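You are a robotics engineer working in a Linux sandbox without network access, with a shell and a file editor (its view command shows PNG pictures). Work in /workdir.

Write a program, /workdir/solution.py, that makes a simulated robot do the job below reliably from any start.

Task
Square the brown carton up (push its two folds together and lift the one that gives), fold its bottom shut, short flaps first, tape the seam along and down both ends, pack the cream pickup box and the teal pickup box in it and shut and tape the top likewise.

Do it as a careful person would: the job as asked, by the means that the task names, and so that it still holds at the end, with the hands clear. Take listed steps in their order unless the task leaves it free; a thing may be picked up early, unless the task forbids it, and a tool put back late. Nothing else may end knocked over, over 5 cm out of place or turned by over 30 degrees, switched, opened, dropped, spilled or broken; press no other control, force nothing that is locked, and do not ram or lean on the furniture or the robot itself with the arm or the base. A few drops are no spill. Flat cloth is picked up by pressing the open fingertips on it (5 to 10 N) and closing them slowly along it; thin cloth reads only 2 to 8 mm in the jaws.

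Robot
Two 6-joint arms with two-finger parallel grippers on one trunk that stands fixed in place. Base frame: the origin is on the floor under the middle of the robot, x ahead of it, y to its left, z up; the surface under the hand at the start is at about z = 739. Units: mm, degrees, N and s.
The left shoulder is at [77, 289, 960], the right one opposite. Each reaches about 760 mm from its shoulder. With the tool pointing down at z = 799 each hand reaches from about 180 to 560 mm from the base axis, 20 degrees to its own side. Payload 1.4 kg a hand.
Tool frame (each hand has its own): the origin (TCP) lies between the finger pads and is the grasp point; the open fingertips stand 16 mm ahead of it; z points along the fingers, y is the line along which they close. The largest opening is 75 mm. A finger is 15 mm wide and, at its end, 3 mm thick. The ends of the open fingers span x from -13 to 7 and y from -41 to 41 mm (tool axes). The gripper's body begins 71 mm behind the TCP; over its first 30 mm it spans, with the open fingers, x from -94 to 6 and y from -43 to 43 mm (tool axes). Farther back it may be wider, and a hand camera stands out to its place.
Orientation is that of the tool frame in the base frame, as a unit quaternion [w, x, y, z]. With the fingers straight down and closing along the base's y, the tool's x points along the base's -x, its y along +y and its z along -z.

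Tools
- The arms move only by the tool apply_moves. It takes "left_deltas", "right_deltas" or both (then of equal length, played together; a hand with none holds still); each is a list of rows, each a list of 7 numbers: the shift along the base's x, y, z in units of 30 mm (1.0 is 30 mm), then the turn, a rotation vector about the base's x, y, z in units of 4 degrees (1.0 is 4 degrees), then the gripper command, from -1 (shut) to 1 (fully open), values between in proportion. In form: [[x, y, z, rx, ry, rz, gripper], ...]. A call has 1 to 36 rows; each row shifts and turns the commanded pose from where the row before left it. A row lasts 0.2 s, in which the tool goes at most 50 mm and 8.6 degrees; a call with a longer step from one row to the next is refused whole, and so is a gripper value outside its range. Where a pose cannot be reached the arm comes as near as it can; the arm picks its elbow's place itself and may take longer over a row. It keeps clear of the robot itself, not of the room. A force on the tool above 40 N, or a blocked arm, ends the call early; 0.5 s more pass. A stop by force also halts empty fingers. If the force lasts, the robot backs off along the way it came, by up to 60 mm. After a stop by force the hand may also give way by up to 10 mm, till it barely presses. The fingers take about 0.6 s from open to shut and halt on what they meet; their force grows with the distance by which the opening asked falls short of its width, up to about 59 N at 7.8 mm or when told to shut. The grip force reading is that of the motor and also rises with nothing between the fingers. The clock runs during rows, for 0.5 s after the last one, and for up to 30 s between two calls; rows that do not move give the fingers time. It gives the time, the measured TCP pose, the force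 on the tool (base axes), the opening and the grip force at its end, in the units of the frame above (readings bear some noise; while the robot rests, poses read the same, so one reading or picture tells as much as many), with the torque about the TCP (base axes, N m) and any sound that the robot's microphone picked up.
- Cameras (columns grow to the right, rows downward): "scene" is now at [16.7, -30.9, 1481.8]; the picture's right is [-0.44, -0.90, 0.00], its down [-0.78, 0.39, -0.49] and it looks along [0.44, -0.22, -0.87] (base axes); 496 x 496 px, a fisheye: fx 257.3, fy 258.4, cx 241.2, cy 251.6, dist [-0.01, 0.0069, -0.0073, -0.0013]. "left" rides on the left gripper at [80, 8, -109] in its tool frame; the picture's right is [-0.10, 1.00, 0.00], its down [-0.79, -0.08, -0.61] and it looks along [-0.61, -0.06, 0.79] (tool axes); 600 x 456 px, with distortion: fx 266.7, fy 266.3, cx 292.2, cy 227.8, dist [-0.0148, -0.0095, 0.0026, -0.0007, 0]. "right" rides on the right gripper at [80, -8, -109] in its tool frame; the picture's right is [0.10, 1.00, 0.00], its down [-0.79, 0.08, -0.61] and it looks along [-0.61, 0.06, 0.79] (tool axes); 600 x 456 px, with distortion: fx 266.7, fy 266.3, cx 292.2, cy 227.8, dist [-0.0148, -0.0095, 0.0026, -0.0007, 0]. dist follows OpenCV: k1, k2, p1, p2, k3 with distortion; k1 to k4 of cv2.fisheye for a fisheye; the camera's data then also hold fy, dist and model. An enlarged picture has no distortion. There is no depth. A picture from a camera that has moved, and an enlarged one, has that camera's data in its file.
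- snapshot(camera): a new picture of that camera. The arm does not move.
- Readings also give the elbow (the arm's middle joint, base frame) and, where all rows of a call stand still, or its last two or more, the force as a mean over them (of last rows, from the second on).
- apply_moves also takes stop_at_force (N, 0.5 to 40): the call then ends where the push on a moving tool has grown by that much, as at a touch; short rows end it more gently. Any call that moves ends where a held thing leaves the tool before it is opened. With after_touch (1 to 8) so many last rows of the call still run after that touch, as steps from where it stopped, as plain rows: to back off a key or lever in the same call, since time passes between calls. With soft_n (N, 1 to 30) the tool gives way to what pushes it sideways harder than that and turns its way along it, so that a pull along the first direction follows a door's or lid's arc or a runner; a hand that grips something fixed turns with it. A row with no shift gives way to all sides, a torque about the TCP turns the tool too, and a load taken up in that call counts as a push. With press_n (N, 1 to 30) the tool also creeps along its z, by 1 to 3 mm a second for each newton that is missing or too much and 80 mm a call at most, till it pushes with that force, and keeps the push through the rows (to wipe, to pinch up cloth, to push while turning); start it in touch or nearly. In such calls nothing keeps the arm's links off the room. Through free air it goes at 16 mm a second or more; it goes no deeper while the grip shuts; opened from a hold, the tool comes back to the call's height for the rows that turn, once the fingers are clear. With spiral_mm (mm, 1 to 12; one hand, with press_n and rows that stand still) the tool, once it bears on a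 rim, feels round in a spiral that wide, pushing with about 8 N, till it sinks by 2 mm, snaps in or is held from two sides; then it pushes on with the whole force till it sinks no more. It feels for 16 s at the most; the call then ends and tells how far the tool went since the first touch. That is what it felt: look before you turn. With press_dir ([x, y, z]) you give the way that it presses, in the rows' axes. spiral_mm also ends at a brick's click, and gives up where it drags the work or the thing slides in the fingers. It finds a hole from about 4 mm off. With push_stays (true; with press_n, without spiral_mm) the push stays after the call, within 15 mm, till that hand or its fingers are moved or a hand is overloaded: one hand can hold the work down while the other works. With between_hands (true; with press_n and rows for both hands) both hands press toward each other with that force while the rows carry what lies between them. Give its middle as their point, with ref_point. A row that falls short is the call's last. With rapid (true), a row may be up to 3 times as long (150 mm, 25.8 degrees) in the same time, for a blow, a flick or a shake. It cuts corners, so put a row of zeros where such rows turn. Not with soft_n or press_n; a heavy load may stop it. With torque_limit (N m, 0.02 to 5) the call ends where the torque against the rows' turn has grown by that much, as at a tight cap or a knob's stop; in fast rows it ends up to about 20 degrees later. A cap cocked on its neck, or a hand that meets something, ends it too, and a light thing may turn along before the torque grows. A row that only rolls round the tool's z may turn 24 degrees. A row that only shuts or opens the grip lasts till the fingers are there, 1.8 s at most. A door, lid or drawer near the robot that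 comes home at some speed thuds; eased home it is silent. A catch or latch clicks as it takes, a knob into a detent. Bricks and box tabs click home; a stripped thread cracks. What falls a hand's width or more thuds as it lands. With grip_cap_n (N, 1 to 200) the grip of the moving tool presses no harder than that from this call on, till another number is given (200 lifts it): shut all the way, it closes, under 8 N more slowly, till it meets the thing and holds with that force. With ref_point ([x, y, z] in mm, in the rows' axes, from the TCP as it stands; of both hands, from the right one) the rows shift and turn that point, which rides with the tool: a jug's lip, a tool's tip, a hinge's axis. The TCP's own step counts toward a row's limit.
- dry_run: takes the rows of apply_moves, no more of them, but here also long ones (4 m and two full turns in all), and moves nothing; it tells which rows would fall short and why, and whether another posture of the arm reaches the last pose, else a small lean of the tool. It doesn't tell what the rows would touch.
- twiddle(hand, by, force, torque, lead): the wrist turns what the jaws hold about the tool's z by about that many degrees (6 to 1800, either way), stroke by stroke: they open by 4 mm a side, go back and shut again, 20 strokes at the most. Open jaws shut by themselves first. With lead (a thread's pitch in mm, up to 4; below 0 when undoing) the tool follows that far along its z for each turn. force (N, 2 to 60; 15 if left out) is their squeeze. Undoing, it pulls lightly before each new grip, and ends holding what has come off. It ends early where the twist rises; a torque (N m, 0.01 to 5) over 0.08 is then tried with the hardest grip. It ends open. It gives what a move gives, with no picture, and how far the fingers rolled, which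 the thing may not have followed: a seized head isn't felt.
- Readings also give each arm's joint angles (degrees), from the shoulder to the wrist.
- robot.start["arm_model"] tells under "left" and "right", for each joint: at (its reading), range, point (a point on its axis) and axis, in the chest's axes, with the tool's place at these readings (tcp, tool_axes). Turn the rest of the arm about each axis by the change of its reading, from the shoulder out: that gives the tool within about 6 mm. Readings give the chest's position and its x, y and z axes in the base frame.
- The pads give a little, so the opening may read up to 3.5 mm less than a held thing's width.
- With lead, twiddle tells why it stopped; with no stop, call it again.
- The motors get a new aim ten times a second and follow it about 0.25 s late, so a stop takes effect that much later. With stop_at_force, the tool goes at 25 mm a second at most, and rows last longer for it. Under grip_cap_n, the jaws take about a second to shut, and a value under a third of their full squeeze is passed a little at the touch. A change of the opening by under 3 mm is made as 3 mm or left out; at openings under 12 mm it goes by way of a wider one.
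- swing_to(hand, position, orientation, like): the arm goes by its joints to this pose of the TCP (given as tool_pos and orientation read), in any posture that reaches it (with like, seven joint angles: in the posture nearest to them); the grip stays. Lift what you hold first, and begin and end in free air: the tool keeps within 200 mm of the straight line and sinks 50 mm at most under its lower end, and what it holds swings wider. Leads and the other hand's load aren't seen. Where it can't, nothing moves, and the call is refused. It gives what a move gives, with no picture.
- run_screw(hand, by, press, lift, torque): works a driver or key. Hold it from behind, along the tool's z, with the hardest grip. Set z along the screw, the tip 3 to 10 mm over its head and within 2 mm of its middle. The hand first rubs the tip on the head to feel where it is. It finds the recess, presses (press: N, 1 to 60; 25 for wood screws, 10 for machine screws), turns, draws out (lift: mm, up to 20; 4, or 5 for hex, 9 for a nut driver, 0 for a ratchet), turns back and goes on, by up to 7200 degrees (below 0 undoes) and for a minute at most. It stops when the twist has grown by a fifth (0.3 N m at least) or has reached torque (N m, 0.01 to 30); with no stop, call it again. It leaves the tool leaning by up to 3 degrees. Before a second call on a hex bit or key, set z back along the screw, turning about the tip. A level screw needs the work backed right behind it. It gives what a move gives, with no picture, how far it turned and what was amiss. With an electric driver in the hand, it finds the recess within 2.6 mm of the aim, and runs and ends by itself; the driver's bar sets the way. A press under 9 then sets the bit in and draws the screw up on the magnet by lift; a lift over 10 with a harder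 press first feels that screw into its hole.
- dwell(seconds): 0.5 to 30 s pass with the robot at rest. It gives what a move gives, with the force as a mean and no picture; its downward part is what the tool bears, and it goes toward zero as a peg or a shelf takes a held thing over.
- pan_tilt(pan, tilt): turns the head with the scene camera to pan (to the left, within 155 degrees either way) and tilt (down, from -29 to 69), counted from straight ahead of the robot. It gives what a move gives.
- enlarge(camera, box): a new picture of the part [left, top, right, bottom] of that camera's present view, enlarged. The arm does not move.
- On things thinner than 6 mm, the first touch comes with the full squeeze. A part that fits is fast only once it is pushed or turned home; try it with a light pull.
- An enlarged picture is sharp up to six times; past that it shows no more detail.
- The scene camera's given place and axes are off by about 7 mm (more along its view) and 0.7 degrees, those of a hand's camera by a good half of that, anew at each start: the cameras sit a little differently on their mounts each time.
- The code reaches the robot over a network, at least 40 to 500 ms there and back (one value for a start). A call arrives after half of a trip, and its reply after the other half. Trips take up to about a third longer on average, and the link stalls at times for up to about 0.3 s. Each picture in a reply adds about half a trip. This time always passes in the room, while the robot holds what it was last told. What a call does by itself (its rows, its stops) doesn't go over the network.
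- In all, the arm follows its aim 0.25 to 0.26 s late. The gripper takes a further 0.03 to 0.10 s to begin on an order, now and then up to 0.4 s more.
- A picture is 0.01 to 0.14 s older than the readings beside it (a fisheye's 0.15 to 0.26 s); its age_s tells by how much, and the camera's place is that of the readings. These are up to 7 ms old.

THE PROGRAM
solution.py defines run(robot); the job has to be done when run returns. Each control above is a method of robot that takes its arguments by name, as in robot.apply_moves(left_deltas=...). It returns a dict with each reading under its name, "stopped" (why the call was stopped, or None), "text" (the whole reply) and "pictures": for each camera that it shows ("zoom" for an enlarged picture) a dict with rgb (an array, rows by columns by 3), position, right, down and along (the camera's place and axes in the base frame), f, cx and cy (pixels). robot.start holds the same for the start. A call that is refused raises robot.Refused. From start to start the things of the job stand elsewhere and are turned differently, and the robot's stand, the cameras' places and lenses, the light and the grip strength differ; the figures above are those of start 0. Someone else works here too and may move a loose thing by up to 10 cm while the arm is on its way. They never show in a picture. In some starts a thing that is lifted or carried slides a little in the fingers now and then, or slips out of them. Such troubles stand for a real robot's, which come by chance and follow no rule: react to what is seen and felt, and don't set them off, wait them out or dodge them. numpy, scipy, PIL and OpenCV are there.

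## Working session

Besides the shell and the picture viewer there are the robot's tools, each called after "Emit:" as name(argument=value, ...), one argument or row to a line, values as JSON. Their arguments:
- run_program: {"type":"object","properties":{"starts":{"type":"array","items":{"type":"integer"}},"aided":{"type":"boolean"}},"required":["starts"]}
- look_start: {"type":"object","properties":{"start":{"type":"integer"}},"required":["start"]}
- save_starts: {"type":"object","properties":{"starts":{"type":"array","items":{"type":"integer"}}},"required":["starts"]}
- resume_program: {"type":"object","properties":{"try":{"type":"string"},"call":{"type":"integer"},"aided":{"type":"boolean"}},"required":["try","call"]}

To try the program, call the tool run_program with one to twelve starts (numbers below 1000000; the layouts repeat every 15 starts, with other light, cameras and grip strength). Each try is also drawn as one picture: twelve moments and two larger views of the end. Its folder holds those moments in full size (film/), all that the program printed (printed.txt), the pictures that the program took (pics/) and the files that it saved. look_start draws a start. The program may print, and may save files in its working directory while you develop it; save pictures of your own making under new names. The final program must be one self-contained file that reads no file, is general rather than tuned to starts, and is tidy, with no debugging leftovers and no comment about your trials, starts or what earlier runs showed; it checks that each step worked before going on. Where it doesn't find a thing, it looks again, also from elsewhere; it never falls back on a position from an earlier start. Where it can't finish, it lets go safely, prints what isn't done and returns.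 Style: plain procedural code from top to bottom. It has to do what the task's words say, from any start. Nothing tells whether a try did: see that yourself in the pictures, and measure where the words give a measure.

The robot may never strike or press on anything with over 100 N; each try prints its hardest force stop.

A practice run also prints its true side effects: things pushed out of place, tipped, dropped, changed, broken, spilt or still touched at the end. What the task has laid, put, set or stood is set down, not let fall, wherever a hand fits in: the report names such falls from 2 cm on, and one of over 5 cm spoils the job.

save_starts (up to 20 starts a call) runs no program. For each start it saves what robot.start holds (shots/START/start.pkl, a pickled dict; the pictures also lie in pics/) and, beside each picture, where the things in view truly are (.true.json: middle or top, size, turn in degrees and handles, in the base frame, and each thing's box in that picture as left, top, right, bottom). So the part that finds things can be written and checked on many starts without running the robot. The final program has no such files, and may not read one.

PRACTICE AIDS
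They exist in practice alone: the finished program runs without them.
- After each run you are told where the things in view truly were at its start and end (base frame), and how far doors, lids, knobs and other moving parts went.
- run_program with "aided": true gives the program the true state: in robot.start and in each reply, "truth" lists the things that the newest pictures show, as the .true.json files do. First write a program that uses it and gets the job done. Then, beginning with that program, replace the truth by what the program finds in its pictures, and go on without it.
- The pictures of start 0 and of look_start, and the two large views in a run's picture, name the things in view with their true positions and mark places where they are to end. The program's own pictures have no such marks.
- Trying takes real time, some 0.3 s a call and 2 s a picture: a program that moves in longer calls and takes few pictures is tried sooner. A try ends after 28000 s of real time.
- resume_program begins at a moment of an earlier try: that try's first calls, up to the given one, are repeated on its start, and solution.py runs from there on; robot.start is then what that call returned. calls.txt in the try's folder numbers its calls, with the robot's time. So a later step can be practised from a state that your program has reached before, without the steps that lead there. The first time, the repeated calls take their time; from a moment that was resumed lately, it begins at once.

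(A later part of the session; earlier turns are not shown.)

```bash
cd /workdir; cat src/a_arm.py src/e_take.py
```

```text
"""Erects a flat carton, tapes its bottom, packs two boxes in it and tapes its top.

Units are mm, degrees, N and s. Poses are true poses in the base frame unless they are called readings.
"""
import itertools

import cv2
import numpy as np
from scipy.spatial.transform import Rotation

X, Y, Z = np.eye(3)
HANDS = ("left", "right")
SIDE = {"left": 1, "right": -1}

# Joints: azimuth, shoulder, elbow, wrist pitch, wrist yaw, roll.
LOW = np.array([-140, -88, 16, -88, -88, -118.0])
HIGH = np.array([140, 118, 175, 88, 88, 118.0])
GIVE = np.degrees(1 / np.array([80, 80, 80, 10, 10, 10.0]))   # degrees per N m
STICTION = np.array([0.28, 0.7, 0.55, 0.43, 0.5, 0.38])       # degrees by which a joint trails its command
WRIST = np.array([-44, 0, -166.3])                            # in the tool frame
TCP, TIP = np.array([[0, 0, 0], [-3, 0, 16.0]])
TOE, HEEL = TIP + 10 * X, TIP - 10 * X                        # the tip's corners toward and away from the camera
NO_PUSH = np.zeros(6)
PARK = (12, 5, 88, 70, 0, 0)

world = {}
arms = {}
things = {}


class Failed(Exception):
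    """A step could not be done."""


class Slipped(Failed):
    """A thing has left the fingers."""


# ---------------------------------------------------------------- geometry

def unit(v):
    v = np.asarray(v, float)
    return v / np.linalg.norm(v, axis=-1, keepdims=True)


def norm(v):
    return np.linalg.norm(v, axis=-1)


def sin(a):
    return np.sin(np.radians(a))


def cos(a):
    return np.cos(np.radians(a))


def wrap(a, period=360):
    return (a + period / 2) % period - period / 2


def heading(a):
    return np.array([cos(a), sin(a), 0.0])


def azimuth(v):
    return float(np.degrees(np.arctan2(v[1], v[0])))


def turn(vector):
    return Rotation.from_rotvec(np.radians(vector)).as_matrix()


def turn_of(matrix):
    return np.degrees(Rotation.from_matrix(matrix).as_rotvec())


def frame(z, x):
    """Tool axes with the fingers along z and the camera toward x."""
    z = unit(z)
    x = unit(x - z * (x @ z))
    return np.column_stack([x, np.cross(z, x), z])


def leaning(toward, tilt):
    """Tool axes with the fingers tilted from straight down toward a level direction, the camera underneath."""
    return frame(toward * sin(tilt) - Z * cos(tilt), -toward * cos(tilt) - Z * sin(tilt))


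# ---------------------------------------------------------------- the arms' model

def forward(hand, q):
    """The tool's position and axes, and a point and the axis of each joint."""
    base = world["chest"] + [60, 300 * SIDE[hand], 0]
    out, across = heading(q[0]), heading(q[0] + 90)
    bend, pitch = q[1] + q[2], q[1] + q[2] + q[3] - 90
    shoulder = base + 20 * out
    elbow = shoulder + 264 * (out * sin(q[1]) + Z * cos(q[1]))
    forearm = elbow + out * (245 * sin(bend) - 60 * cos(bend)) + Z * (245 * cos(bend) + 60 * sin(bend))
    ahead, up = out * cos(pitch) - Z * sin(pitch), out * sin(pitch) + Z * cos(pitch)
    wrist = forearm + 74 * ahead
    z, side = ahead * cos(q[4]) + across * sin(q[4]), across * cos(q[4]) - ahead * sin(q[4])
    axes = np.column_stack([side * sin(q[5]) - up * cos(q[5]), side * cos(q[5]) + up * sin(q[5]), z])
    return (wrist - axes @ WRIST, axes, np.array([base, shoulder, elbow, forearm, wrist, wrist]),
            np.array([Z, across, across, across, up, z]))


def inverse(hand, p, axes):
    """The joint angles for a pose, and how far they are from their limits (below 0: out of reach)."""
    wrist = p + axes @ WRIST - world["chest"] - [60, 300 * SIDE[hand], 0]
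    az = azimuth(wrist)
    local = turn(-az * Z) @ axes
    yaw = np.degrees(np.arcsin(np.clip(local[1, 2], -1, 1)))
    pitch = np.degrees(np.arctan2(-local[2, 2], local[0, 2]))
    x = (turn(pitch * Y) @ turn(yaw * Z)).T @ local[:, 0]
    r, height = np.hypot(wrist[0], wrist[1]) - 20 - 74 * cos(pitch), wrist[2] + 74 * sin(pitch)
    upper, lower = 264, np.hypot(245, 60)
    d = np.clip(np.hypot(r, height), 30, upper + lower - 1)
    shoulder = np.degrees(np.arctan2(r, height) - np.arccos((upper ** 2 + d * d - lower ** 2) / (2 * upper * d)))
    elbow = 180 + np.degrees(np.arctan2(60, 245) - np.arccos((upper ** 2 + lower ** 2 - d * d) / (2 * upper * lower)))
    q = np.array([az, shoulder, elbow, wrap(pitch + 90 - shoulder - elbow), yaw, np.degrees(np.arctan2(x[1], -x[2]))])
    beyond = np.hypot(r, height) - d
    return q, -beyond if beyond > 0 else min((q - LOW).min(), (HIGH - q).min())


def from_shoulder(hand, place):
    return np.array([place[0] - 60, place[1] - 300 * SIDE[hand], 0])


def torques(hand, q, push):
    """The joint torques that the arm's weight puts on it, and those that a push and the load in the hand call for."""
    p, axes, points, pins = forward(hand, q)
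    masses = [((points[1] + points[2]) / 2, 12, 1), ((points[2] + points[3]) / 2, 9, 2), (points[4], 4, 3),
              (p + axes @ [-44, 0, -130], 3.5, 4), (p + axes @ [-35, 0, -80], 6, 5)]
    levers = np.cross(pins, Z)
    own = sum(((at - points) * levers).sum(1) * weight * (np.arange(6) <= link) for at, weight, link in masses)
    weight, at = arms[hand]["load"]
    asked = np.cross(pins, p - points) @ push[:3] + pins @ push[3:] - ((p + axes @ at - points) * levers).sum(1) * weight
    return own / 1000, asked / 1000


def flex(torque):
    """How far the links lie past their motors under these torques."""
    return 0.07 * GIVE * torque + 0.17 * np.tanh(torque / 0.15)


def reading(hand):
    w, x, y, z = world["reply"][hand + "_orientation"]
    return np.array(world["reply"][hand + "_tool_pos"], float), Rotation.from_quat([x, y, z, w]).as_matrix()


def gap(hand):
    return world["reply"][hand + "_finger_gap"]


def strain(hand):
    """The torques that the soft joints bear, told from how far they stand off their commands."""
    arm = arms[hand]
    return (inverse(hand, *arm["command"])[0] - inverse(hand, *reading(hand))[0] - arm["lag"]) / GIVE


def where(hand, at=None):
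    """The tool's true pose, or the true place of a point of it."""
    q = inverse(hand, *reading(hand))[0]
    p, axes = forward(hand, q + arms[hand]["offset"] + flex(torques(hand, q, NO_PUSH)[0] - strain(hand)))[:2]
    p = p + arms[hand]["stand"]
    return (p, axes) if at is None else p + axes @ at


def pushing(hand, at=TIP):
    """The force with which a point of the tool presses on something."""
    q = inverse(hand, *reading(hand))[0]
    p, axes, points, pins = forward(hand, q)
    trust = GIVE / STICTION
    levers = np.cross(pins, p + axes @ at - points) / 1000
    return np.linalg.lstsq(levers * trust[:, None], (strain(hand) - torques(hand, q, NO_PUSH)[1]) * trust, rcond=None)[0]


# ---------------------------------------------------------------- moving

def aim(place, axes, opening=None, force=(0, 0, 0), at=TIP):
    """A waypoint: the tool's point `at` is at `place` and presses with `force`; the jaws stand `opening` apart."""
    lever = axes @ at
    return np.asarray(place, float) - lever, axes, opening, np.r_[force, np.cross(lever, force)]


def shifted(hand, shift=(0, 0, 0), opening=None):
    """A waypoint without a push, beside the last one."""
    p, axes = arms[hand]["goal"][:2]
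    return p + shift, axes, opening, NO_PUSH


def lowest(axes):
    """The lowest corner of the shut fingertips."""
    return min((corner + side * Y for corner in (TOE, HEEL) for side in (-3, 3)), key=lambda corner: axes[2] @ corner)


def leeway(hand, waypoints):
    """Like margin, but also minding the robot's front beam and the wall on the left."""
    worst = margin(hand, waypoints)
    for p, axes, *_ in waypoints:
        parts = np.array([*forward(hand, inverse(hand, p, axes)[0])[2][3:5], p + axes @ [-50, 0, -86], p + axes @ [80, 0, -109]])
        from_wall = (world["wall"][0] - parts) @ world["wall"][1] - [90, 75, 65, 35]
        worst = min(worst, from_wall.min() / 2, (np.maximum(parts[:, 0] - 150, parts[:, 2] - 925) - [45, 45, 50, 20]).min() / 2)
    return worst


def margin(hand, waypoints):
    return min(inverse(hand, *w[:2])[1] for w in waypoints)


def command_for(hand, p, axes, push):
    """The command that brings the tool truly to a pose, allowing for offsets, softness and friction."""
    arm = arms[hand]
    q = inverse(hand, p - arm["stand"], axes)[0]
    own, asked = torques(hand, q, push)
    motor = q - arm["offset"] - flex(own - asked)
    arm["lag"] = np.clip(arm["lag"] + 2 * (motor - arm["motor"]), -STICTION, STICTION)
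    arm["motor"] = motor
    return forward(hand, np.clip(motor + GIVE * asked + arm["lag"], LOW + 1, HIGH - 1))[:2]


def send(rows, **options):
    """Plays rows of apply_moves. Returns whether all of them ran."""
    for first in range(0, len(next(iter(rows.values()))), 36):
        part = {hand: np.array(rows[hand][first:first + 36]) for hand in rows}
        reply = world["reply"] = world["robot"].apply_moves(**{hand + "_deltas": part[hand].tolist() for hand in part}, **options)
        cut = bool(reply["stopped"]) or "out of reach" in reply["text"] or "would meet" in reply["text"]
        for hand in part:
            p, axes = arms[hand]["command"]
            for row in part[hand]:
                p, axes = p + row[:3] * 30, turn(row[3:6] * 4) @ axes
            arms[hand]["command"] = p, axes
            if cut:
                take_stock(hand, NO_PUSH if reply["stopped"] else arms[hand]["goal"][3])
        if cut:
            return False
    return True


def take_stock(hand, push=NO_PUSH):
    """Starts the bookkeeping of a hand afresh from its readings."""
    arm, q = arms[hand], inverse(hand, *reading(hand))[0]
    arm.update(command=forward(hand, q + GIVE * torques(hand, q, push)[1])[:2], lag=np.zeros(6), motor=q)
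    arm["goal"] = (*where(hand), arm["goal"][2], push)


def move(left=None, right=None, speed=150, rate=36, **options):
    """Takes the hands through waypoints in step. After one that they cannot reach, they go on to the next."""
    paths = {hand: path if isinstance(path, list) else [path] for hand, path in zip(HANDS, (left, right)) if path}
    last = {hand: arms[hand]["command"] for hand in paths}
    rows = {hand: [] for hand in paths}
    for i in range(max(len(path) for path in paths.values())):
        legs = {}
        for hand, path in paths.items():
            a, b = arms[hand]["goal"], path[min(i, len(path) - 1)]
            b = arms[hand]["goal"] = (b[0], b[1], a[2] if b[2] is None else b[2], b[3])
            legs[hand] = a, b, turn_of(b[1] @ a[1].T)
        count = max(1 + int(5 * max(norm(b[0] - a[0]) / speed, norm(twist) / rate, norm(b[3][:3] - a[3][:3]) / 16))
                    for a, b, twist in legs.values())
        for s in np.arange(1, count + 1) / count:
            steps = {}
            for hand, (a, b, twist) in legs.items():
                p, axes = command_for(hand, a[0] + s * (b[0] - a[0]), turn(s * twist) @ a[1], a[3] + s * (b[3] - a[3]))
                steps[hand] = np.r_[(p - last[hand][0]) / 30, turn_of(axes @ last[hand][1].T) / 4]
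                last[hand] = p, axes
            parts = max(1 + int(max(norm(step[:3]) / 1.6, norm(step[3:]) / 2.1)) for step in steps.values())
            for hand, step in steps.items():
                rows[hand] += [np.r_[step / parts, np.clip(legs[hand][1][2] / 37.5 - 1, -1, 1)]] * parts
    if not send(rows, **options) and not world["reply"]["stopped"]:
        lead = max(paths, key=lambda hand: len(paths[hand]))
        passed = 1 + np.argmin([norm(waypoint[0] - where(lead)[0]) for waypoint in paths[lead]])
        if passed < len(paths[lead]):
            move(**{hand: path[passed:] or path[-1] for hand, path in paths.items()}, speed=speed, rate=rate, **options)


def move_both(pairs, **how):
    move([pair[0] for pair in pairs], [pair[1] for pair in pairs], **how)


def by_joints(hand, waypoint):
    """Waypoints that lead from the last one to this one with all joints turning evenly."""
    a, b = inverse(hand, *arms[hand]["goal"][:2])[0], inverse(hand, *waypoint[:2])[0]
    return [(*forward(hand, a + (b - a) * s)[:2], waypoint[2], NO_PUSH) for s in (0.2, 0.4, 0.6, 0.8)] + [waypoint]


def posture(hand, q, opening=0):
    """The waypoint at the left arm's joint angles q, mirrored for the right arm."""
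    side = SIDE[hand]
    return (*forward(hand, np.array(q, float) * [side, 1, 1, 1, side, side])[:2], opening, NO_PUSH)


def fly(**goals):
    """Takes hands through free air to their goals, and there corrects the bookkeeping of their commands."""
    move(**{hand: by_joints(hand, goal) for hand, goal in goals.items()}, speed=220, rate=42)
    for hand, goal in goals.items():
        arm = arms[hand]
        (p, axes), (due, due_axes) = reading(hand), forward(hand, arm["motor"])[:2]
        if norm(p - due) > 4 or norm(turn_of(axes @ due_axes.T)) > 1.2:
            arm["command"] = arm["command"][0] + p - due, axes @ due_axes.T @ arm["command"][1]


def park(*hands):
    if world["reply"]["stopped"]:
        move(**{hand: shifted(hand, Z * 100) for hand in hands}, speed=80)
    fly(**{hand: posture(hand, PARK, None) for hand in hands})


def wait(seconds):
    world["reply"] = world["robot"].dwell(seconds=seconds)


def set_up(robot):
    world.update({"robot": robot, "reply": robot.start, "chest": np.array(robot.start["chest position"], float), "taped ends": 0})
    for hand in HANDS:
        arms[hand] = {"offset": np.zeros(6), "mount": np.zeros(6), "stand": np.zeros(3), "load": (0, TIP),
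                      "goal": (None, None, gap(hand))}
        take_stock(hand)


# ---------------------------------------------------------------- taking and putting down the boxes and the gun

def raised(waypoint, height, opening=None):
    return waypoint[0] + Z * height, waypoint[1], opening, NO_PUSH


def take(name, model, hand, grasp, opening, widths, squeeze):
    """Grips a thing on the table at grasp(its values), after a last look from close by."""
    for _ in range(6):
        before = things[name]
        fly(**{hand: raised(grasp(before), 85, opening)})
        values = measure(name, model, [5, 5, 1.5, 3, 0, 0, 0][:len(before)], hand)
        if norm(where(hand)[0] - raised(grasp(values), 85)[0]) > 20 or abs(values[3] - before[3]) > 8:
            continue
        move(**{hand: raised(grasp(values), 45)})
        move(**{hand: grasp(values)}, speed=70)
        if where(hand)[0][2] < grasp(values)[0][2] + 5:
            move(**{hand: [shifted(hand, opening=0)] * 8}, grip_cap_n=squeeze)
            if widths[0] < gap(hand) < widths[1]:
                return
        move(**{hand: [shifted(hand, opening=opening)] * 3 + [raised(grasp(values), 85)]})
    raise Failed("the %s could not be gripped" % name)


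def let_go(hand, place, opening):
    """Lowers what a hand holds till it stands, and draws the open hand up."""
    move(**{hand: raised(place, 12)}, speed=90)
    move(**{hand: raised(place, 0)}, speed=30)
    arms[hand]["load"] = 0, TCP
    move(**{hand: [raised(place, -1)] * 2 + [raised(place, -1, opening)] * 4})
    move(**{hand: raised(place, 85)}, grip_cap_n=200)


def lies_at(model, values, goal):
    return norm(corners(model(values)).mean(0) - corners(model(goal)).mean(0)) < 20 and abs(values[3] - goal[3]) < 10


def shift_thing(name, model, hand, grasp, goal, load, opening, widths, squeeze):
    """Carries a thing to another place on the table and sees that it is there."""
    for _ in range(3):
        take(name, model, hand, grasp, opening, widths, squeeze)
        arms[hand]["load"] = load
        height = 15 if name == "gun" else 45
        move(**{hand: [shifted(hand, Z * height), raised(grasp(goal), height)]}, speed=90)
        let_go(hand, grasp(goal), opening)
        things[name] = goal
        if lies_at(model, measure(name, model, [5, 5, 0, 4, 0, 0, 0][:len(goal)], hand), goal):
            return
    raise Failed("the %s could not be put in its place" % name)


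def box_grasp(values, tilt=0):
    """Across the box, with the camera toward the end that suits the right arm."""
    radial = azimuth(from_shoulder("right", values))
    return aim(values[:3] + Z * (values[6] - 3), leaning(heading(radial + wrap(values[3] - radial, 180)), tilt), at=TCP)


def box_leeway(values, tilt=PACKING_TILT):
    return leeway("right", [raised(box_grasp(values, tilt), height) for height in (0, 100)])


def shift_box(name, goal):
    tilt = max((0, 8, -8, 16, -16, 24, 32, 40), key=lambda option: min(15, box_leeway(things[name], option), box_leeway(goal, option)))
    shift_thing(name, pickup_box, "right", lambda values: box_grasp(values, tilt), goal, (BOX_WEIGHT, TCP), 75, (44, 58), BOX_SQUEEZE)


def gun_grasp(values, way=-1, tilt=15):
    """On the handle, close to the roll and leaning away from it; for taping, the camera is toward the roll."""
    along = heading(values[3])
    return aim(values[:3] + along * (48 if way < 0 else 35) + Z * (GUN_HEIGHT - 8), leaning(way * along, way * tilt), at=TCP)


def gun_leeway(values, *how):
    return leeway("left", [raised(gun_grasp(values, *how), height) for height in (0, 100)])


def gun_load(grasp):
    p, axes = grasp(np.zeros(4))[:2]
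    return GUN_WEIGHT, axes.T @ (GUN_MASS_AT + Z * GUN_HEIGHT - p)


def shift_gun(goal):
    def grasp(values):
        return gun_grasp(values, *how)

    how = max(((-1, 15), (-1, 5), (1, 28), (1, 40)), key=lambda option: min(6, gun_leeway(things["gun"], *option), gun_leeway(goal, *option)))
    shift_thing("gun", lying_gun, "left", grasp, goal, gun_load(grasp), 52, (17, 26), 200)


# ---------------------------------------------------------------- making room

def bare_table(pic, own):
    """The part of a picture that shows bare table, going by the colour round the part `own`."""
    mix = np.array([[0.1, 0.1, 0.1], [1, -1, 0], [0, 1, -1]]).T
    fine, coarse = (np.log(rgb + 15.0) @ mix for rgb in (cv2.GaussianBlur(pic["rgb"], (0, 0), 1.2), cv2.medianBlur(pic["rgb"], 25)))
    usual = np.median(coarse[(cv2.dilate(own.astype(np.uint8), np.ones((41, 41))) > 0) & ~own], 0)
    return (norm(fine - coarse) < 0.08) & (norm(coarse - usual) < 0.16) | own


def free_place(name, model, needed, elbow_room, suits):
    """The nearest place for a thing that is bare, outside the needed areas and suits; where it lies, if that will do."""
    values = things[name]
    foot, middle = corners(model(values)) * [1, 1, 0] + Z * values[2], values[:3]
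    pic = from_above(middle, 340)
    taken = np.any([outline(pic, area * [1, 1, 0] + Z * values[2], 0) for area in needed], 0)
    if suits(values) and not (taken & outline(pic, foot, 0)).any():
        return values
    covered = ~bare_table(pic, outline(pic, np.r_[corners(model(values)), foot], 12))
    shifts = sheet(np.array([340, 340, 0]), -Y * 340 / 56, -X * 340 / 56, 112, 112)
    options = []
    for twist in range(-90, 91, 10):
        shape = outline(pic, (foot - middle) @ turn(twist * Z).T + middle, 10)
        overlap = sum(cv2.filter2D(np.float32(mask), -1, np.float32(part))[::5, ::5]
                      for mask, part in ((taken, shape), (covered, shape | outline(pic, middle[None], elbow_room))))
        costs = norm(shifts) + abs(twist) + 2 * overlap
        options += [(cost, *shift, twist) for cost, shift in zip(costs[costs < 1000], shifts[costs < 1000])]
    for _, *shift, twist in sorted(options):
        goal = np.r_[on_table(middle + shift), values[3] + twist, values[4:]]
        if suits(goal):
            return goal
    raise Failed("there is no room to put the %s aside" % name)


def flat_middle(values):
    return values[:3] + heading(values[3]) * WIDTH / 2


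def next_slide(values):
    """The flat carton's values along its next slide toward the place for squaring, and the line across which it is held."""
    rest = wrap(-90 - values[3])
    lines = [line for line in (0, 180, 90, -90) if abs(wrap(line - rest)) < 56]
    twist, line = max(((np.clip(rest, -48 - wrap(line - rest), 48 - wrap(line - rest)), line) for line in lines),
                      key=lambda option: option[0] * rest)
    way = (on_table([world["middle"], -22]) - flat_middle(values)) * (1 if twist == rest else 0.5)
    return [np.r_[flat_middle(values) + s * way - heading(values[3] + s * twist) * WIDTH / 2, values[3] + s * twist, values[4]]
            for s in np.linspace(0, 1, 7)], line


def slide_grip(values, line, out=0, up=0, squeeze=0):
    """Both hands' fingertips at opposite edges of the flat carton."""
    across, half = heading(values[3] + line), (LENGTH + WIDTH) / 2 if line % 180 == 0 else LONG_HINGE + FLAP
    grip = []
    for hand, side in SIDE.items():
        edge = on_table(flat_middle(values) - side * across * half)
        if side * cos(line) < -0.5:
            edge = edge + WIDTH * (heading(values[3]) * (cos(values[4]) - 1) + Z * max(0, sin(values[4] - 6)))
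        away = from_shoulder(hand, edge)
        axes = frame(leaning(unit(away), np.interp(norm(away), [420, 580], [0, 40]))[:, 2], side * (Y - across))
        grip.append(aim(edge - side * across * out + Z * (up + axes[2] @ (HEEL - lowest(axes))), axes, 0, side * across * squeeze, HEEL))
    return grip


def make_room():
    """Moves the gun and the boxes out of the carton's way, and turns the gun so that it can be taken for taping."""
    needed, values = [corners(block([world["middle"], 43, 0], np.eye(3), (240, 514, 1))[None])], things["carton"]
    for _ in range(4):
        path, line = next_slide(values)
        needed += [corners(block(flat_middle(step), turn(step[3] * Z), (360, 253, 1))[None]) for step in path]
        needed += [corners(block(tip[0], np.eye(3), (50, 50, 1))[None]) for step in path[::6] for tip in slide_grip(step, line, 20)]
        values = path[-1]
    world["gun's place"] = things["gun"]
    goal = free_place("gun", lying_gun, needed, 50, lambda option: gun_leeway(option) > 10)
    if goal is not things["gun"]:
        shift_gun(goal)
        park("left")
    world["gun's stand"] = goal
    for name in sorted(BOXES, key=lambda box: things[box][1]):
        goal = free_place(name, pickup_box, needed, 52, lambda option: box_leeway(option) > 6)
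        if goal is not things[name]:
            shift_box(name, goal)
            park("right")


def off_middle(values):
    """How far the lying carton is from the place for squaring; up to 1 will do."""
    return max(abs(wrap(values[3] + 90)) / 7, norm(flat_middle(values)[:2] - [world["middle"], -15]) / 22)


def touch_table(pair):
    """Lowers both hands' fingertips to waypoints on the table till it stops them, and corrects their heights by that."""
    move_both([[raised(waypoint, 10) for waypoint in pair]], speed=80)
    going = {hand: (waypoint, where(hand)[0][2] - 10) for hand, waypoint in zip(HANDS, pair)}
    for height in range(6, -13, -3):
        move(**{hand: raised(waypoint, height) for hand, (waypoint, _) in going.items()}, speed=12)
        for hand in [hand for hand, (_, level) in going.items() if where(hand)[0][2] - level > height + 3.5]:
            arm, tip = arms[hand], where(hand, lowest(where(hand)[1]))
            excess = np.clip(tip[2] - on_table(tip)[2], -7, 7)
            arm.update(stand=arm["stand"] - Z * excess, mount=arm["mount"] - [0, 0, excess, 0, 0, 0], goal=raised(arm["goal"], -excess, 0))
            del going[hand]
        if not going:
            return


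def slide_carton():
    """Slides the flat carton between the fingertips to the middle, with its folds to the left and right."""
    for _ in range(7):
        values = measure("carton", lying_carton, [8, 8, 0, 4, 0])
        if off_middle(values) < 1:
            return
        path, line = next_slide(values)
        fly(**dict(zip(HANDS, slide_grip(values, line, 18, 75))))
        if carton_moved(lying_carton):
            continue
        touch_table(slide_grip(values, line, 18))
        move_both([slide_grip(values, line, *step) for step in ((18, 2), (0, 2, 3), (0, 1, 7))], speed=30)
        move_both([slide_grip(step, line, 0, 1, 7) for step in path], speed=50)
        move_both([slide_grip(path[-1], line, *step) for step in ((0, 2, 2), (15, 8), (18, 75))], speed=100)
        things["carton"] = path[-1]
    raise Failed("the flat carton could not be slid to the middle")
```

```bash
cd /workdir; cat src/b_cam.py src/c_fit.py src/d_see.py
```

```text
# ---------------------------------------------------------------- cameras

def picture(reply):
    """The one picture of a reply, with its camera as given."""
    given = next(iter(reply["pictures"].values()))
    u, _, v = np.linalg.svd(np.column_stack([given["right"], given["down"], given["along"]]))
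    return {"rgb": np.ascontiguousarray(given["rgb"]), "place": np.array(given["position"], float), "axes": u @ v,
            "focal": np.array([given["f"], given.get("fy", given["f"])]), "middle": np.array([given["cx"], given["cy"]]),
            "model": given.get("model"), "dist": given.get("dist"), "arms": arm_blocks()}


def project(pic, points):
    local = (points - pic["place"]) @ pic["axes"]
    x, y, z = local[..., 0], local[..., 1], local[..., 2]
    if pic["model"] == "fisheye":
        r = np.hypot(x, y) + 1e-9
        angle = np.arctan2(r, z)
        scale = angle * np.polyval([*pic["dist"][::-1], 1], angle ** 2) / r
        x, y = x * scale, y * scale
    else:
        x, y = x / np.maximum(z, 1e-3), y / np.maximum(z, 1e-3)
        if pic["model"] == "radial":
            k1, k2, p1, p2, k3 = pic["dist"]
            r2 = np.minimum(x * x + y * y, 3)
            scale = np.polyval([k3, k2, k1, 1], r2)
            x, y = x * scale + 2 * p1 * x * y + p2 * (r2 + 2 * x * x), y * scale + p1 * (r2 + 2 * y * y) + 2 * p2 * x * y
    return np.stack([x, y], -1) * pic["focal"] + pic["middle"]


def sample(image, pixels):
    pixels = pixels.astype(np.float32)
    return cv2.remap(image, pixels[..., 0], pixels[..., 1], cv2.INTER_LINEAR)


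def sheet(corner, across, down, width, height):
    """A grid of points on a plane."""
    return corner + np.arange(width)[None, :, None] * across + np.arange(height)[:, None, None] * down


def head_corrected(pic, error):
    return {**pic, "place": pic["place"] + error[:3], "axes": turn(error[3:]) @ pic["axes"]}


def hand_corrected(pic, arm):
    """A hand's picture with its camera put where it truly was."""
    hand, q = pic["hand"], pic["joints"]
    (p0, axes0), (p1, axes1) = forward(hand, q)[:2], forward(hand, q + arm["offset"] + pic["flex"])[:2]
    return {**pic, "place": p1 + arm["stand"] + axes1 @ (axes0.T @ (pic["place"] - p0) + arm["mount"][:3]),
            "axes": axes1 @ turn(arm["mount"][3:]) @ axes0.T @ pic["axes"]}


def look(at, radius):
    """An enlarged picture from the head of what lies within a radius of a place."""
    wide = world["wide"]
    half = np.degrees(np.arctan(radius / norm(at - wide["place"]))) * np.radians(wide["focal"][0])
    middle = np.clip(project(wide, np.array(at, float)), half, wide["rgb"].shape[0] - half - 1)
    box = np.r_[middle - half, middle + half].astype(int).tolist()
    return head_corrected(picture(world["robot"].enlarge(camera="scene", box=box)), world["head error"])


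def look_from(hand):
    """A picture from a hand, with its camera as read."""
    q = inverse(hand, *reading(hand))[0]
    bent = flex(torques(hand, q, NO_PUSH)[0] - strain(hand)) - [0.16 * arms[hand]["lag"][0] / STICTION[0], 0, 0, 0, 0, 0]
    return {**picture(world["robot"].snapshot(camera=hand)), "hand": hand, "joints": q, "flex": bent}


# ---------------------------------------------------------------- calibration

def features(pic, plane):
    """Upright SIFT features of a picture laid on a plane: their places on it, their pixels and their descriptors."""
    pixels = project(pic, sheet(*plane))
    grey = cv2.cvtColor(pic["rgb"], cv2.COLOR_RGB2GRAY)
    free = np.full(grey.shape, 255, np.uint8)
    if "hand" in pic:
        cv2.fillPoly(free, [np.array([(290, 180), (390, 320), (470, 330), (470, 456), (110, 456), (110, 330), (190, 320)])], 0)
    flat, sift = sample(grey, pixels), cv2.SIFT_create(contrastThreshold=0.02)
    found = sift.detect(flat, cv2.erode(sample(free, pixels), np.ones((9, 9), np.uint8)))
    found = list({k.pt: cv2.KeyPoint(*k.pt, k.size, 0, k.response, k.octave) for k in found if k.size < 20}.values())
    if not found:
        return np.zeros((0, 3)), np.zeros((0, 2)), np.zeros((0, 128))
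    found, descriptors = sift.compute(flat, found)
    places = plane[0] + np.array([k.pt for k in found]) @ np.array(plane[1:3])
    return places, project(pic, places), descriptors


def match(heads, views):
    """Features of the head's pictures, and their sightings in the hands' pictures as (view, feature, column, row)."""
    slope = unit([0.25, 0, 1])
    planes = [(np.array([800, 600, 750.0]), -Y, -X, 1300, 650), (np.array([620, 350, 740]) + slope * 380, -Y, -slope, 700, 480)]
    eye, points, sightings = heads[0]["place"], [], []
    for plane in planes:
        places, _, known = (np.vstack(part) for part in zip(*(features(pic, plane) for pic in heads)))
        for i, view in enumerate(views):
            seen, pixels, descriptors = features(view, plane)
            unlike = np.sqrt(np.maximum(0, (descriptors ** 2).sum(1)[:, None] + (known ** 2).sum(1) - 2 * descriptors @ known.T))
            off_plane = abs(unit(seen - view["place"]) @ unit(np.cross(places - eye, view["place"] - eye)).T)
            unlike[(off_plane > 0.16) | (norm(seen[:, None] - places) > 170)] = 1e4
            for row, pixel in zip(unlike, pixels):
                j = row.argmin()
                if row[j] < 230 and row[j] < 0.75 * row[norm(places - places[j]) > 4].min():
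                    sightings.append((i, len(points) + j, *pixel))
        points += list(places)
    return np.array(points), np.array(sightings)


def arm_errors(errors, hand):
    own = errors[6 + 15 * HANDS.index(hand):]
    return {"offset": own[:6], "mount": own[6:12], "stand": own[12:15]}


def adjust(eye, views, points, sightings):
    """Fits joint offsets, camera mounts and feature depths to the sightings. Also counts each view's good ones."""
    view = sightings[:, 0].astype(int)
    used, point = np.unique(sightings[:, 1].astype(int), return_inverse=True)
    rays, guess = unit(points[used] - eye), norm(points[used] - eye)
    spread = np.array([5, 4, 6] + [0.4] * 3 + ([1, 0.7, 0.7, 2, 2, 2] + [2.3] * 3 + [0.23] * 3 + [7] * 3) * 2)

    def places(errors, depth):
        return eye + errors[:3] + rays @ turn(errors[3:6]).T * depth[:, None]

    def misses(errors, depth):
        spots, result = places(errors, depth), np.zeros((len(view), 2))
        for i, pic in enumerate(views):
            result[view == i] = project(hand_corrected(pic, arm_errors(errors, pic["hand"])), spots[point[view == i]])
        return np.clip(result - sightings[:, 2:], -300, 300)

    errors, depth = np.zeros(36), guess.copy()
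    for scale in np.repeat([25, 10, 4, 2, 1.2], 4):
        miss = misses(errors, depth)
        weight = 1 / (1 + (norm(miss) / scale) ** 2) ** 2 / scale ** 2
        weight *= np.minimum(1, 25 / (np.bincount(view, weight) * scale ** 2 + 1))[view]
        by_error = np.stack([(misses(errors + step * 1e-3, depth) - miss) * 1e3 for step in np.eye(36)], -1)
        by_depth = (misses(errors, depth + 1e-3) - miss) * 1e3
        link = np.zeros((len(depth), 36))
        np.add.at(link, point, np.einsum("n,nki,nk->ni", weight, by_error, by_depth))
        firmness = np.bincount(point, weight * (by_depth ** 2).sum(1)) + 1e-5
        pull = np.bincount(point, weight * (by_depth * miss).sum(1)) + 1e-5 * (depth - guess)
        normal = np.einsum("n,nki,nkj->ij", weight, by_error, by_error) + np.diag(spread ** -2.0) - link.T @ (link / firmness[:, None])
        slope = np.einsum("n,nki,nk->i", weight, by_error, miss) + errors / spread ** 2 - link.T @ (pull / firmness)
        step = -np.linalg.solve(normal, slope)
        errors, depth = errors + step, depth + np.clip(-(pull + link @ step) / firmness, -60, 60)
    return errors, np.bincount(view, norm(misses(errors, depth)) < 2, len(views))


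SURVEY = [(-6, 19, 95, 65, -16, -5), (-29, 24, 90, 68, -10, -11), (-21, 26, 104, 50, -28, 22), (-15, 22, 79, 80, 17, 70),
          (-20, 20, 106, 50, 9, 93), (-35, 1, 119, 27, 33, 62), (-13, 7, 129, 26, -6, -19), (-14, 32, 101, 58, -13, -46),
          (-7, 16, 112, 41, -48, -69), (0, 5, 129, 15, -46, -67)]


def calibrate():
    """Finds the joints' offsets and the cameras' true places from what all three cameras see of the table."""
    world["robot"].pan_tilt(pan=0, tilt=62)
    park(*HANDS)
    world.update({"wide": picture(world["robot"].snapshot(camera="scene")), "head error": np.zeros(6)})
    heads = [look(np.array([540, y, 780]), 340) for y in (200, -220)]
    views = []
    for q in SURVEY:
        fly(**{hand: posture(hand, q) for hand in HANDS})
        wait(0.5)
        views += [look_from(hand) for hand in HANDS]
    park(*HANDS)
    errors, counts = adjust(heads[0]["place"], views, *match(heads, views))
    for i, hand in enumerate(HANDS):
        if (counts[i::2] >= 8).sum() < 4:
            raise Failed("the %s hand's camera could not be matched to the head's" % hand)
        arms[hand].update(arm_errors(errors, hand))
        arms[hand]["goal"] = (*where(hand), 0, NO_PUSH)
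    world["head error"] = errors[:6]
    world["wide"] = head_corrected(world["wide"], errors[:6])
    return [head_corrected(pic, errors[:6]) for pic in heads] + [hand_corrected(pic, arms[pic["hand"]]) for pic in views]


# ---------------------------------------------------------------- fitting models to the edges in pictures
# A model maps a vector of values to blocks. A block is its middle and its three half sides.

def block(middle, axes, size):
    return np.vstack([middle, axes.T * np.array(size)[:, None] / 2])


def edge_pieces(blocks):
    """Cuts the blocks' edges into pieces. Returns the block of each, and its middle and direction in that block's terms."""
    owners, terms = [], []
    for i, sides in enumerate(norm(blocks[:, 1:])):
        for k in np.nonzero(sides > 4)[0]:
            count = 1 + int(sides[k] / 12)
            for along, u, v in itertools.product((np.arange(count) * 2 + 1) / count - 1, (-1, 1), (-1, 1)):
                owners.append(i)
                terms.append([[1, *np.roll([along, u, v], k)], [0, *np.eye(3)[k] / sides[k]]])
    return np.array(owners), np.array(terms)


def hidden(points, eye, blocks):
    scaled = blocks[:, 1:] / (norm(blocks[:, 1:]) * (norm(blocks[:, 1:]) - 0.15))[..., None]
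    start = np.einsum("pbi,bki->pbk", points[:, None] - blocks[:, 0], scaled)
    way = np.einsum("pi,bki->pbk", eye - points, scaled) + 1e-9
    enter, leave = ((-np.sign(way) - start) / way).max(2), ((np.sign(way) - start) / way).min(2)
    return ((leave > enter) & (leave > 0) & (enter < 0.9)).any(1)


def edge_maps(pic, slack):
    """For 16 directions, how surely a straight edge passes within `slack` pixels of each pixel."""
    maps = pic.setdefault("edges", {})
    if 0 not in maps:
        mix = np.array([[0.33, 0.33, 0.33], [1.5, -1.5, 0], [0, 1.2, -1.2]], np.float32)
        colour = cv2.GaussianBlur(np.log(pic["rgb"].astype(np.float32) + 15) @ mix.T, (0, 0), 0.8)
        dx, dy = (cv2.Sobel(colour, -1, i, 1 - i, scale=1 / 8) for i in (1, 0))
        y, x = np.mgrid[-8:9, -8:9]
        maps[0] = np.zeros((16, *colour.shape[:2]), np.uint8)
        for k, a in enumerate(np.arange(16) * 11.25):
            c, s = float(cos(a)), float(sin(a))
            line = np.maximum(0, 1 - abs(y * c - x * s)) * (np.hypot(x, y) < 8.5)
            strength = norm(cv2.filter2D(dy * c - dx * s, -1, line / line.sum()))
            clutter = cv2.blur(norm(dx * c + dy * s), (5, 5))
            maps[0][k, 2:-2, 2:-2] = 255 * (strength / (cv2.dilate(strength, np.ones((3, 3))) + 0.004 + 0.5 * clutter))[2:-2, 2:-2] ** 3
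    if slack not in maps:
        maps[slack] = np.array([cv2.blur(cv2.dilate(m, np.ones((slack | 1,) * 2)), (slack | 1,) * 2) for m in maps[0]])
    return maps[slack]


def ratings(model, values, changes, pics, slack):
    """The evidence for the model after each of many small changes of its values; edges may lie `slack` mm off."""
    blocks, free = model(values), np.nonzero(changes.any(0))[0]
    owners, terms = edge_pieces(blocks)
    points, ways = (terms @ blocks[owners]).transpose(1, 0, 2)
    nudged = np.array([points + ways] + [(terms[:, :1] @ model(values + np.eye(len(values))[k])[owners])[:, 0] for k in free])
    total, count = np.zeros(len(changes)), 0
    for pic in pics:
        at, size = project(pic, points), np.array(pic["rgb"].shape[1::-1])
        shown = ~hidden(points, pic["place"], np.array([*blocks, *pic["arms"]])) & ((at > 0) & (at < size)).all(1)
        if not shown.any():
            continue
        shifts = project(pic, nudged[:, shown]) - at[shown]
        direction = np.round(np.arctan2(shifts[0, :, 1], shifts[0, :, 0]) * 16 / np.pi).astype(int) % 16
        pixels = np.clip(at[shown] + 0.5 + np.tensordot(changes[:, free], shifts[1:], 1), 0, size - 1).astype(int)
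        maps = edge_maps(pic, int(slack * pic["focal"][0] / norm(blocks[0, 0] - pic["place"])) // 2 * 2)
        total += maps[direction, pixels[..., 1], pixels[..., 0]].sum(1) / 255
        count += shown.sum()
    return total, max(count, 1)


def refine(model, values, spread, pics, slacks=(10, 5, 2, 0)):
    """The values near the given ones that fit best, and the share of the model's edges that the pictures bear out."""
    values, spread, dice = np.array(values, float), np.array(spread, float), np.random.default_rng(0)
    drift, width = np.zeros(len(values)), np.eye(len(values))
    for slack in np.repeat(slacks, 4):
        trials = dice.multivariate_normal(np.zeros(len(values)), width, 1000) * np.resize([1, 1, 0.5, 2.5], (1000, 1))
        evidence, count = ratings(model, values + drift * spread, trials * spread, pics, slack)
        best = trials[np.argsort(0.15 * norm((drift + trials)[:, spread > 0]) ** 2 - evidence)[:30]]
        drift, width = drift + best.mean(0), 0.3 * width + 0.7 * best.T @ best / len(best)
    return values + drift * spread, evidence.max() / count


def search(model, values, reach, yaws, pics, step=6):
    """The best place within reach and the best of the yaws, for a model whose values begin with x, y, z and yaw."""
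    changes = np.zeros((len(np.arange(-reach, reach, step)) ** 2, len(values)))
    changes[:, :2] = list(itertools.product(np.arange(-reach, reach, step), repeat=2))
    found = []
    for yaw in yaws:
        turned = np.r_[values[:3], yaw, values[4:]]
        evidence, count = ratings(model, turned, changes, pics, 1.6 * step)
        found.append((evidence.max() / count, turned + changes[evidence.argmax()]))
    return max(found, key=lambda pair: pair[0])[1]


def corners(blocks):
    return np.vstack(np.array([(1, *signs) for signs in itertools.product((-1, 1), repeat=3)]) @ blocks)


def outline(pic, points, border):
    """The part of a picture that points span, with a border in mm."""
    mask = cv2.fillConvexPoly(np.ones(pic["rgb"].shape[:2], np.uint8), cv2.convexHull(project(pic, points).astype(np.int32)), 0)
    return cv2.distanceTransform(mask, cv2.DIST_L2, 5) <= border * pic["focal"][0] / ((points[0] - pic["place"]) @ pic["axes"][:, 2])


def without(pic, *known):
    """The picture without the edges of the arms and of known things."""
    parts = [corners(blocks) for blocks in (*known, *np.array(pic["arms"])[:, None])]
    masks = [outline(pic, points, 3) for points in parts if ((points - pic["place"]) @ pic["axes"][:, 2]).min() > 20]
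    return {**pic, "edges": {0: edge_maps(pic, 0) * ~np.any(masks, 0)}}


def from_above(at, radius, hand=None):
    """A picture from the head or a hand of what lies within a radius of a place, turned as if it looked straight down."""
    pic = hand_corrected(look_from(hand), arms[hand]) if hand else look(at, 1.1 * radius)
    corner, step = np.asarray(at, float) + [radius, radius, 0], radius / 280
    pixels = np.clip(project(pic, sheet(corner, -Y * step, -X * step, 560, 560)), 0, np.array(pic["rgb"].shape[1::-1]) - 1)
    ahead, left, up = (corner - pic["place"]) / step
    return {"rgb": sample(pic["rgb"], pixels), "place": pic["place"], "axes": np.column_stack([-Y, -X, -Z]),
            "focal": np.array([-up, -up]), "middle": np.array([left, ahead]), "model": None, "arms": pic["arms"]}


# ---------------------------------------------------------------- the things

TABLE = 739                                        # roughly; it is measured in the survey
LENGTH, WIDTH, BOARD, FLAP = 200, 140, 3.5, 71     # the carton, measured inside
LONG_HINGE, SHORT_HINGE, LEG = 45.5, 41.5, 116.5   # from the middle of the walls to the hinges and to the long flaps' edges
BOXES, BOX_WEIGHT, BOX_SQUEEZE, PACKING_TILT = ("cream box", "teal box"), 1.2, 12, 12
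PLAIN = {"carton": 0.32, "gun": 0.42, "cream box": 0.5, "teal box": 0.5}    # the share of its edges that shows in plain view


def carton_blocks(middle, axes, corner, flaps):
    """The carton's walls and flaps. The flaps' angles run short, short, long, long, first at the upper end."""
    blocks, sides = [], (heading(corner), X)
    for i, (kind, sign) in enumerate(itertools.product((0, 1), (1, -1))):
        along, hinge, span = sides[kind], (SHORT_HINGE, LONG_HINGE)[kind], (WIDTH, LENGTH)[kind]
        out = np.cross(along, Z) * sign * (1, -1)[kind]
        wall = sides[1 - kind] * sign * (LENGTH, WIDTH)[kind] / 2 + out * BOARD / 2
        blocks.append([wall, along * span / 2, Z * hinge, out * BOARD / 2])
        for up, angle in ((Z, flaps[i]), (-Z, flaps[4 + i])):
            way, face = up * cos(angle) - out * sin(angle), out * cos(angle) + up * sin(angle)
            blocks.append([wall + up * hinge + way * FLAP / 2, along * (span / 2 - 3), way * FLAP / 2, face * BOARD / 2])
    return placed(np.array(blocks), middle, axes)


def lying_carton(values):
    """x, y, z: the table under the middle of the lower wall; yaw; the walls' angle."""
    axes = turn(values[3] * Z) @ turn(90 * X)
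    middle = values[:3] + axes @ (Y * BOARD + heading(values[4]) * WIDTH / 2)
    return carton_blocks(middle, axes, values[4], open_flaps())


def open_flaps():
    """The flaps' angles before the end that is next has been folded."""
    return np.repeat([0, 90 * world["taped ends"]], 4)


def standing_carton(values):
    """x, y, z: the middle of the walls; yaw; the walls' angle; the eight flaps' angles."""
    return carton_blocks(values[:3], turn(values[3] * Z), values[4], values[5:])


def pickup_box(values):
    """x, y, z: under its middle; yaw; length, width, height."""
    return block(values[:3] + Z * values[6] / 2, turn(values[3] * Z), values[4:])[None]


def leaflet(values):
    """x, y, z: the middle of its front's lower edge; yaw; how far it leans back."""
    axes = turn(values[3] * Z) @ turn(values[4] * Y)
    return block(values[:3] + axes[:, 2] * 152, axes, (1, 423, 304))[None]


def ring(middle, radius, count):
    return [block(middle + radius * heading(a), turn(a * Z), (0.4, 6.3 * radius / count, 0.4)) for a in np.arange(count) * 360 / count]


# The gun's frame lies in the middle of its handle: x toward the roller, y toward the roll, z up as it lies on its side.
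ROLLER, HUB, GUN_HEIGHT, GUN_WEIGHT, GUN_MASS_AT = np.array([233, -33, 0]), np.array([127, 27, 0]), 29, 5.1, np.array([100, 15, -3])
GUN = np.array([block([1.5, 0, 0], np.eye(3), (129, 22, 30)), *ring(HUB + 25 * Z, 37, 12), *ring(HUB + 25 * Z, 53.5, 16),
                *ring(ROLLER + 24 * Z, 11, 8)])


def placed(blocks, middle, axes):
    return blocks @ axes.T + np.outer([1, 0, 0, 0], middle)


def lying_gun(values):
    """x, y, z: the table under the middle of its handle; yaw."""
    return placed(GUN, values[:3] + Z * GUN_HEIGHT, turn(values[3] * Z))


def arm_blocks():
    """Rough blocks round the arms, for telling what they hide."""
    blocks = []
    for hand in HANDS:
        p, axes = where(hand)
        parts = [block([-44, 0, -86], np.eye(3), (100, 90, 36)), block([-44, 0, -150], np.eye(3), (64, 64, 100))]
        parts += [block([x, side * (gap(hand) + y) / 2, z], np.eye(3), (length, y, 42))
                  for side in (-1, 1) for x, y, z, length in ((-14, 12, -5, 42), (-35, 26, -47, 76))]
        blocks += list(placed(np.array(parts), p, axes))
        joints = forward(hand, inverse(hand, p, axes)[0])[2]
        blocks += [block((a + b) / 2, frame(b - a, unit([1, 2, 3])), (70, 70, norm(b - a) + 50)) for a, b in zip(joints[1:3], joints[2:4])]
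    return blocks


# ---------------------------------------------------------------- finding them

def on_table(place):
    """The point of the table's top under a place."""
    return np.array([place[0], place[1], world["table"] @ [place[0], place[1], 1]])


def colours(pic, points):
    return np.log(sample(pic["rgb"], project(pic, points)) + 15.0)


def right_way_round(values, pic):
    """The flat carton as given or turned end for end, whichever has its slits where the picture is dark."""
    def lightness(option):
        along, across = heading(option[3]), heading(option[3] + 90)
        slits = [sheet(option[:3] + along * 30 + across * side * 52 + Z * 10, along, across * side, 21, 55) for side in (-1, 1)]
        return sum(profile.min() - np.median(profile) for profile in (colours(pic, slit).mean((0, 2)) for slit in slits))

    return min(values, np.r_[values[:3] + WIDTH * heading(values[3]), wrap(values[3] + 180), values[4:]], key=lightness)


def box_colour(values, pic):
    along, across = heading(values[3]), heading(values[3] + 90)
    top = np.median(colours(pic, sheet(values[:3] - along * 42 - across * 20 + Z * values[6], along, across, 84, 40)), (0, 1))
    round_it = np.median(colours(pic, values[:3] + np.array([[85 * heading(a) for a in range(0, 360, 5)]])), (0, 1))
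    red, _, blue = top - round_it
    return "teal box" if blue - red > 0.55 and red < 0 else "cream box" if blue > 0.12 and red > -0.05 else None


def find_boxes(pic, level):
    for _ in range(8):
        box = search(pickup_box, np.array([440, -170, level, 0, 96, 52, 34.5]), 260, range(-90, 90, 6), [pic], 5)
        box, share = refine(pickup_box, box, [4, 4, 0, 3, 2, 1, 1], [pic], (5, 2, 0))
        if share > 0.35 and box_colour(box, pic):
            things.setdefault(box_colour(box, pic), box)
        if all(name in things for name in BOXES):
            return
        pic = without(pic, pickup_box(box))
    raise Failed("the two pickup boxes were not found")


def left_edge(pic, level):
    """A point on the table's left edge, where a wall may stand, and the way out across it."""
    lines = []
    for slant in range(-14, 15):
        along, out = heading(slant), heading(slant + 90)
        shades = colours(pic, sheet(np.array([430, 480, level]) - along * 150, out * 2, along * 5, 125, 60))
        steps = np.percentile(norm(shades[:, 4:] - shades[:, :-4]), 40, axis=0)
        lines += [(min(step, 0.4) + step / 50 - i / 1000, [430, 480, level] + out * (2 * i + 4), out) for i, step in enumerate(steps) if step > 0.2]
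    return max(lines, key=lambda line: line[0], default=(0, Y * 730, Y))[1:]


def survey(views):
    """Finds the leaflet, the flat carton, the tape gun and the two boxes, and from them the table's top."""
    things.clear()
    stand = search(leaflet, np.array([620, 50, TABLE, 0, 30]), 220, range(-24, 25, 4), [from_above([850, 50, TABLE], 520)], 8)
    stand = things["leaflet"] = refine(leaflet, stand, [10, 10, 10, 3, 2], views[:2] + views[12:18])[0]
    pic = without(from_above([420, 60, TABLE], 400), leaflet(stand))
    flat = search(lying_carton, np.array([400, 100, TABLE, 0, 2]), 240, range(-180, 180, 4), [pic], 8)
    flat = right_way_round(refine(lying_carton, flat, [6, 6, 6, 3, 0], [pic])[0], pic)
    flat = things["carton"] = refine(lying_carton, flat, [6, 5, 8, 2, 0], views)[0]
    pic = without(from_above([420, 400, flat[2]], 360), leaflet(stand), lying_carton(flat))
    gun = search(lying_gun, np.array([380, 430, flat[2], 0]), 240, range(-180, 180, 4), [pic], 8)
    things["gun"], share = refine(lying_gun, gun, [6, 6, 0, 3], [pic])
    if share < 0.35:
        raise Failed("the tape gun was not found")
    world["wall"] = left_edge(pic, flat[2])
    find_boxes(without(from_above([440, -170, flat[2]], 340), leaflet(stand), lying_carton(flat)), flat[2])
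    for name, model in (("gun", lying_gun), *zip(BOXES, [pickup_box] * 2)):
        closer, share = refine(model, things[name], [3, 3, 4, 1, 1, 1, 0.5][:len(things[name])], views, (5, 2, 0))
        if share > 0.3:
            things[name] = closer
    feet = np.array([values[:3] for values in things.values() if abs(values[2] - flat[2]) < 9])
    world["table"] = np.linalg.lstsq(np.r_[feet * [1, 1, 0] + Z, [120 * X, 120 * Y]], np.r_[feet[:, 2], 0, 0], rcond=None)[0]
    for values in things.values():
        values[:3] = on_table(values)
    world["middle"] = np.clip(stand[0] + stand[1] * np.tan(np.radians(stand[3])) - 190, 350, 410)


def sight(model, values, spread, hand=None, known=()):
    """Fits a model to a new picture, both where it is expected and wherever near by it may have been moved to."""
    points = corners(model(values))
    middle = points.mean(0)
    pic = from_above(middle, norm(points - middle).max() + 90, hand)
    stayed, share = refine(model, values, spread, [pic])
    moved = search(model, stayed, 130, values[3] + np.arange(-45, 46, 5), [without(pic, *known)])
    if norm(moved[:2] - stayed[:2]) > 6 or abs(moved[3] - stayed[3]) > 4:
        moved, better = refine(model, np.r_[moved[:4], values[4:]], spread, [pic])
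        if better > 1.15 * share:
            return moved, better, pic
    return stayed, share, pic


def seek(name, model, values, spread, hand=None):
    """Sights a thing where it is expected; if it is not plainly there, also where it seems to be on the whole table."""
    known = [pickup_box(things[box]) for box in BOXES if box != name and name in BOXES]
    near = sight(model, values, spread, hand, known)
    if near[1] > PLAIN[name]:
        return near
    middle = on_table([400, np.clip(values[1], -150, 300)])
    pic = without(from_above(middle, 440), leaflet(things["leaflet"]), *known)
    guess = search(model, np.r_[middle[:2], values[2:]], 330, values[3] + np.arange(-90, 90, 6) * (1 + (name == "gun")), [pic], 7)
    if norm(guess[:4] - near[0][:4]) < 12 and not hand:
        return near
    return max(near, sight(model, guess, spread, None, known), key=lambda fit: fit[1])


def measure(name, model, spread, hand=None):
    """Brings a thing's values up to date. If it is not seen, the free hands make way and the head looks again."""
    for _ in range(3):
        values, share, pic = seek(name, model, things[name], spread, hand)
        if share > 0.8 * PLAIN[name]:
            seen = BOXES[box_colour(values, pic) == BOXES[1]] if name in BOXES else name
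            things[seen] = values
            if seen == name:
                return values
        park(*[h for h in HANDS if not arms[h]["goal"][3].any() and not arms[h]["load"][0]])
        hand = None
    raise Failed("the %s was lost from sight" % name)


def recognise(options):
    """Measures the carton as that one of several (model, values) which a new picture bears out best. Returns its index."""
    park(*HANDS)
    pic = from_above(on_table(things["carton"]) + Z * 70, 330)
    fits = []
    for model, values in options:
        found = search(model, values, 160, values[3] + np.arange(-36, 37, 6), [pic])
        fits.append(refine(model, found, ([6, 6, 0, 3, 6] + [6] * 8)[:len(values)], [pic]))
    best = int(np.argmax([share for _, share in fits]))
    things["carton"] = fits[best][0]
    measure("carton", options[best][0], ([3, 3, 0, 1, 2] + [4] * 8)[:len(things["carton"])])
    return best


def carton_moved(model):
    """Looks whether the hands still stand as they should to the carton that they are about to take."""
    before, hands = things["carton"], where("right")[0]
    now = measure("carton", model, ([3, 3, 0, 1, 1] + [1] * 8)[:len(before)])
    return norm(now[:4] - before[:4]) + norm(where("right")[0] - hands) > 8
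```

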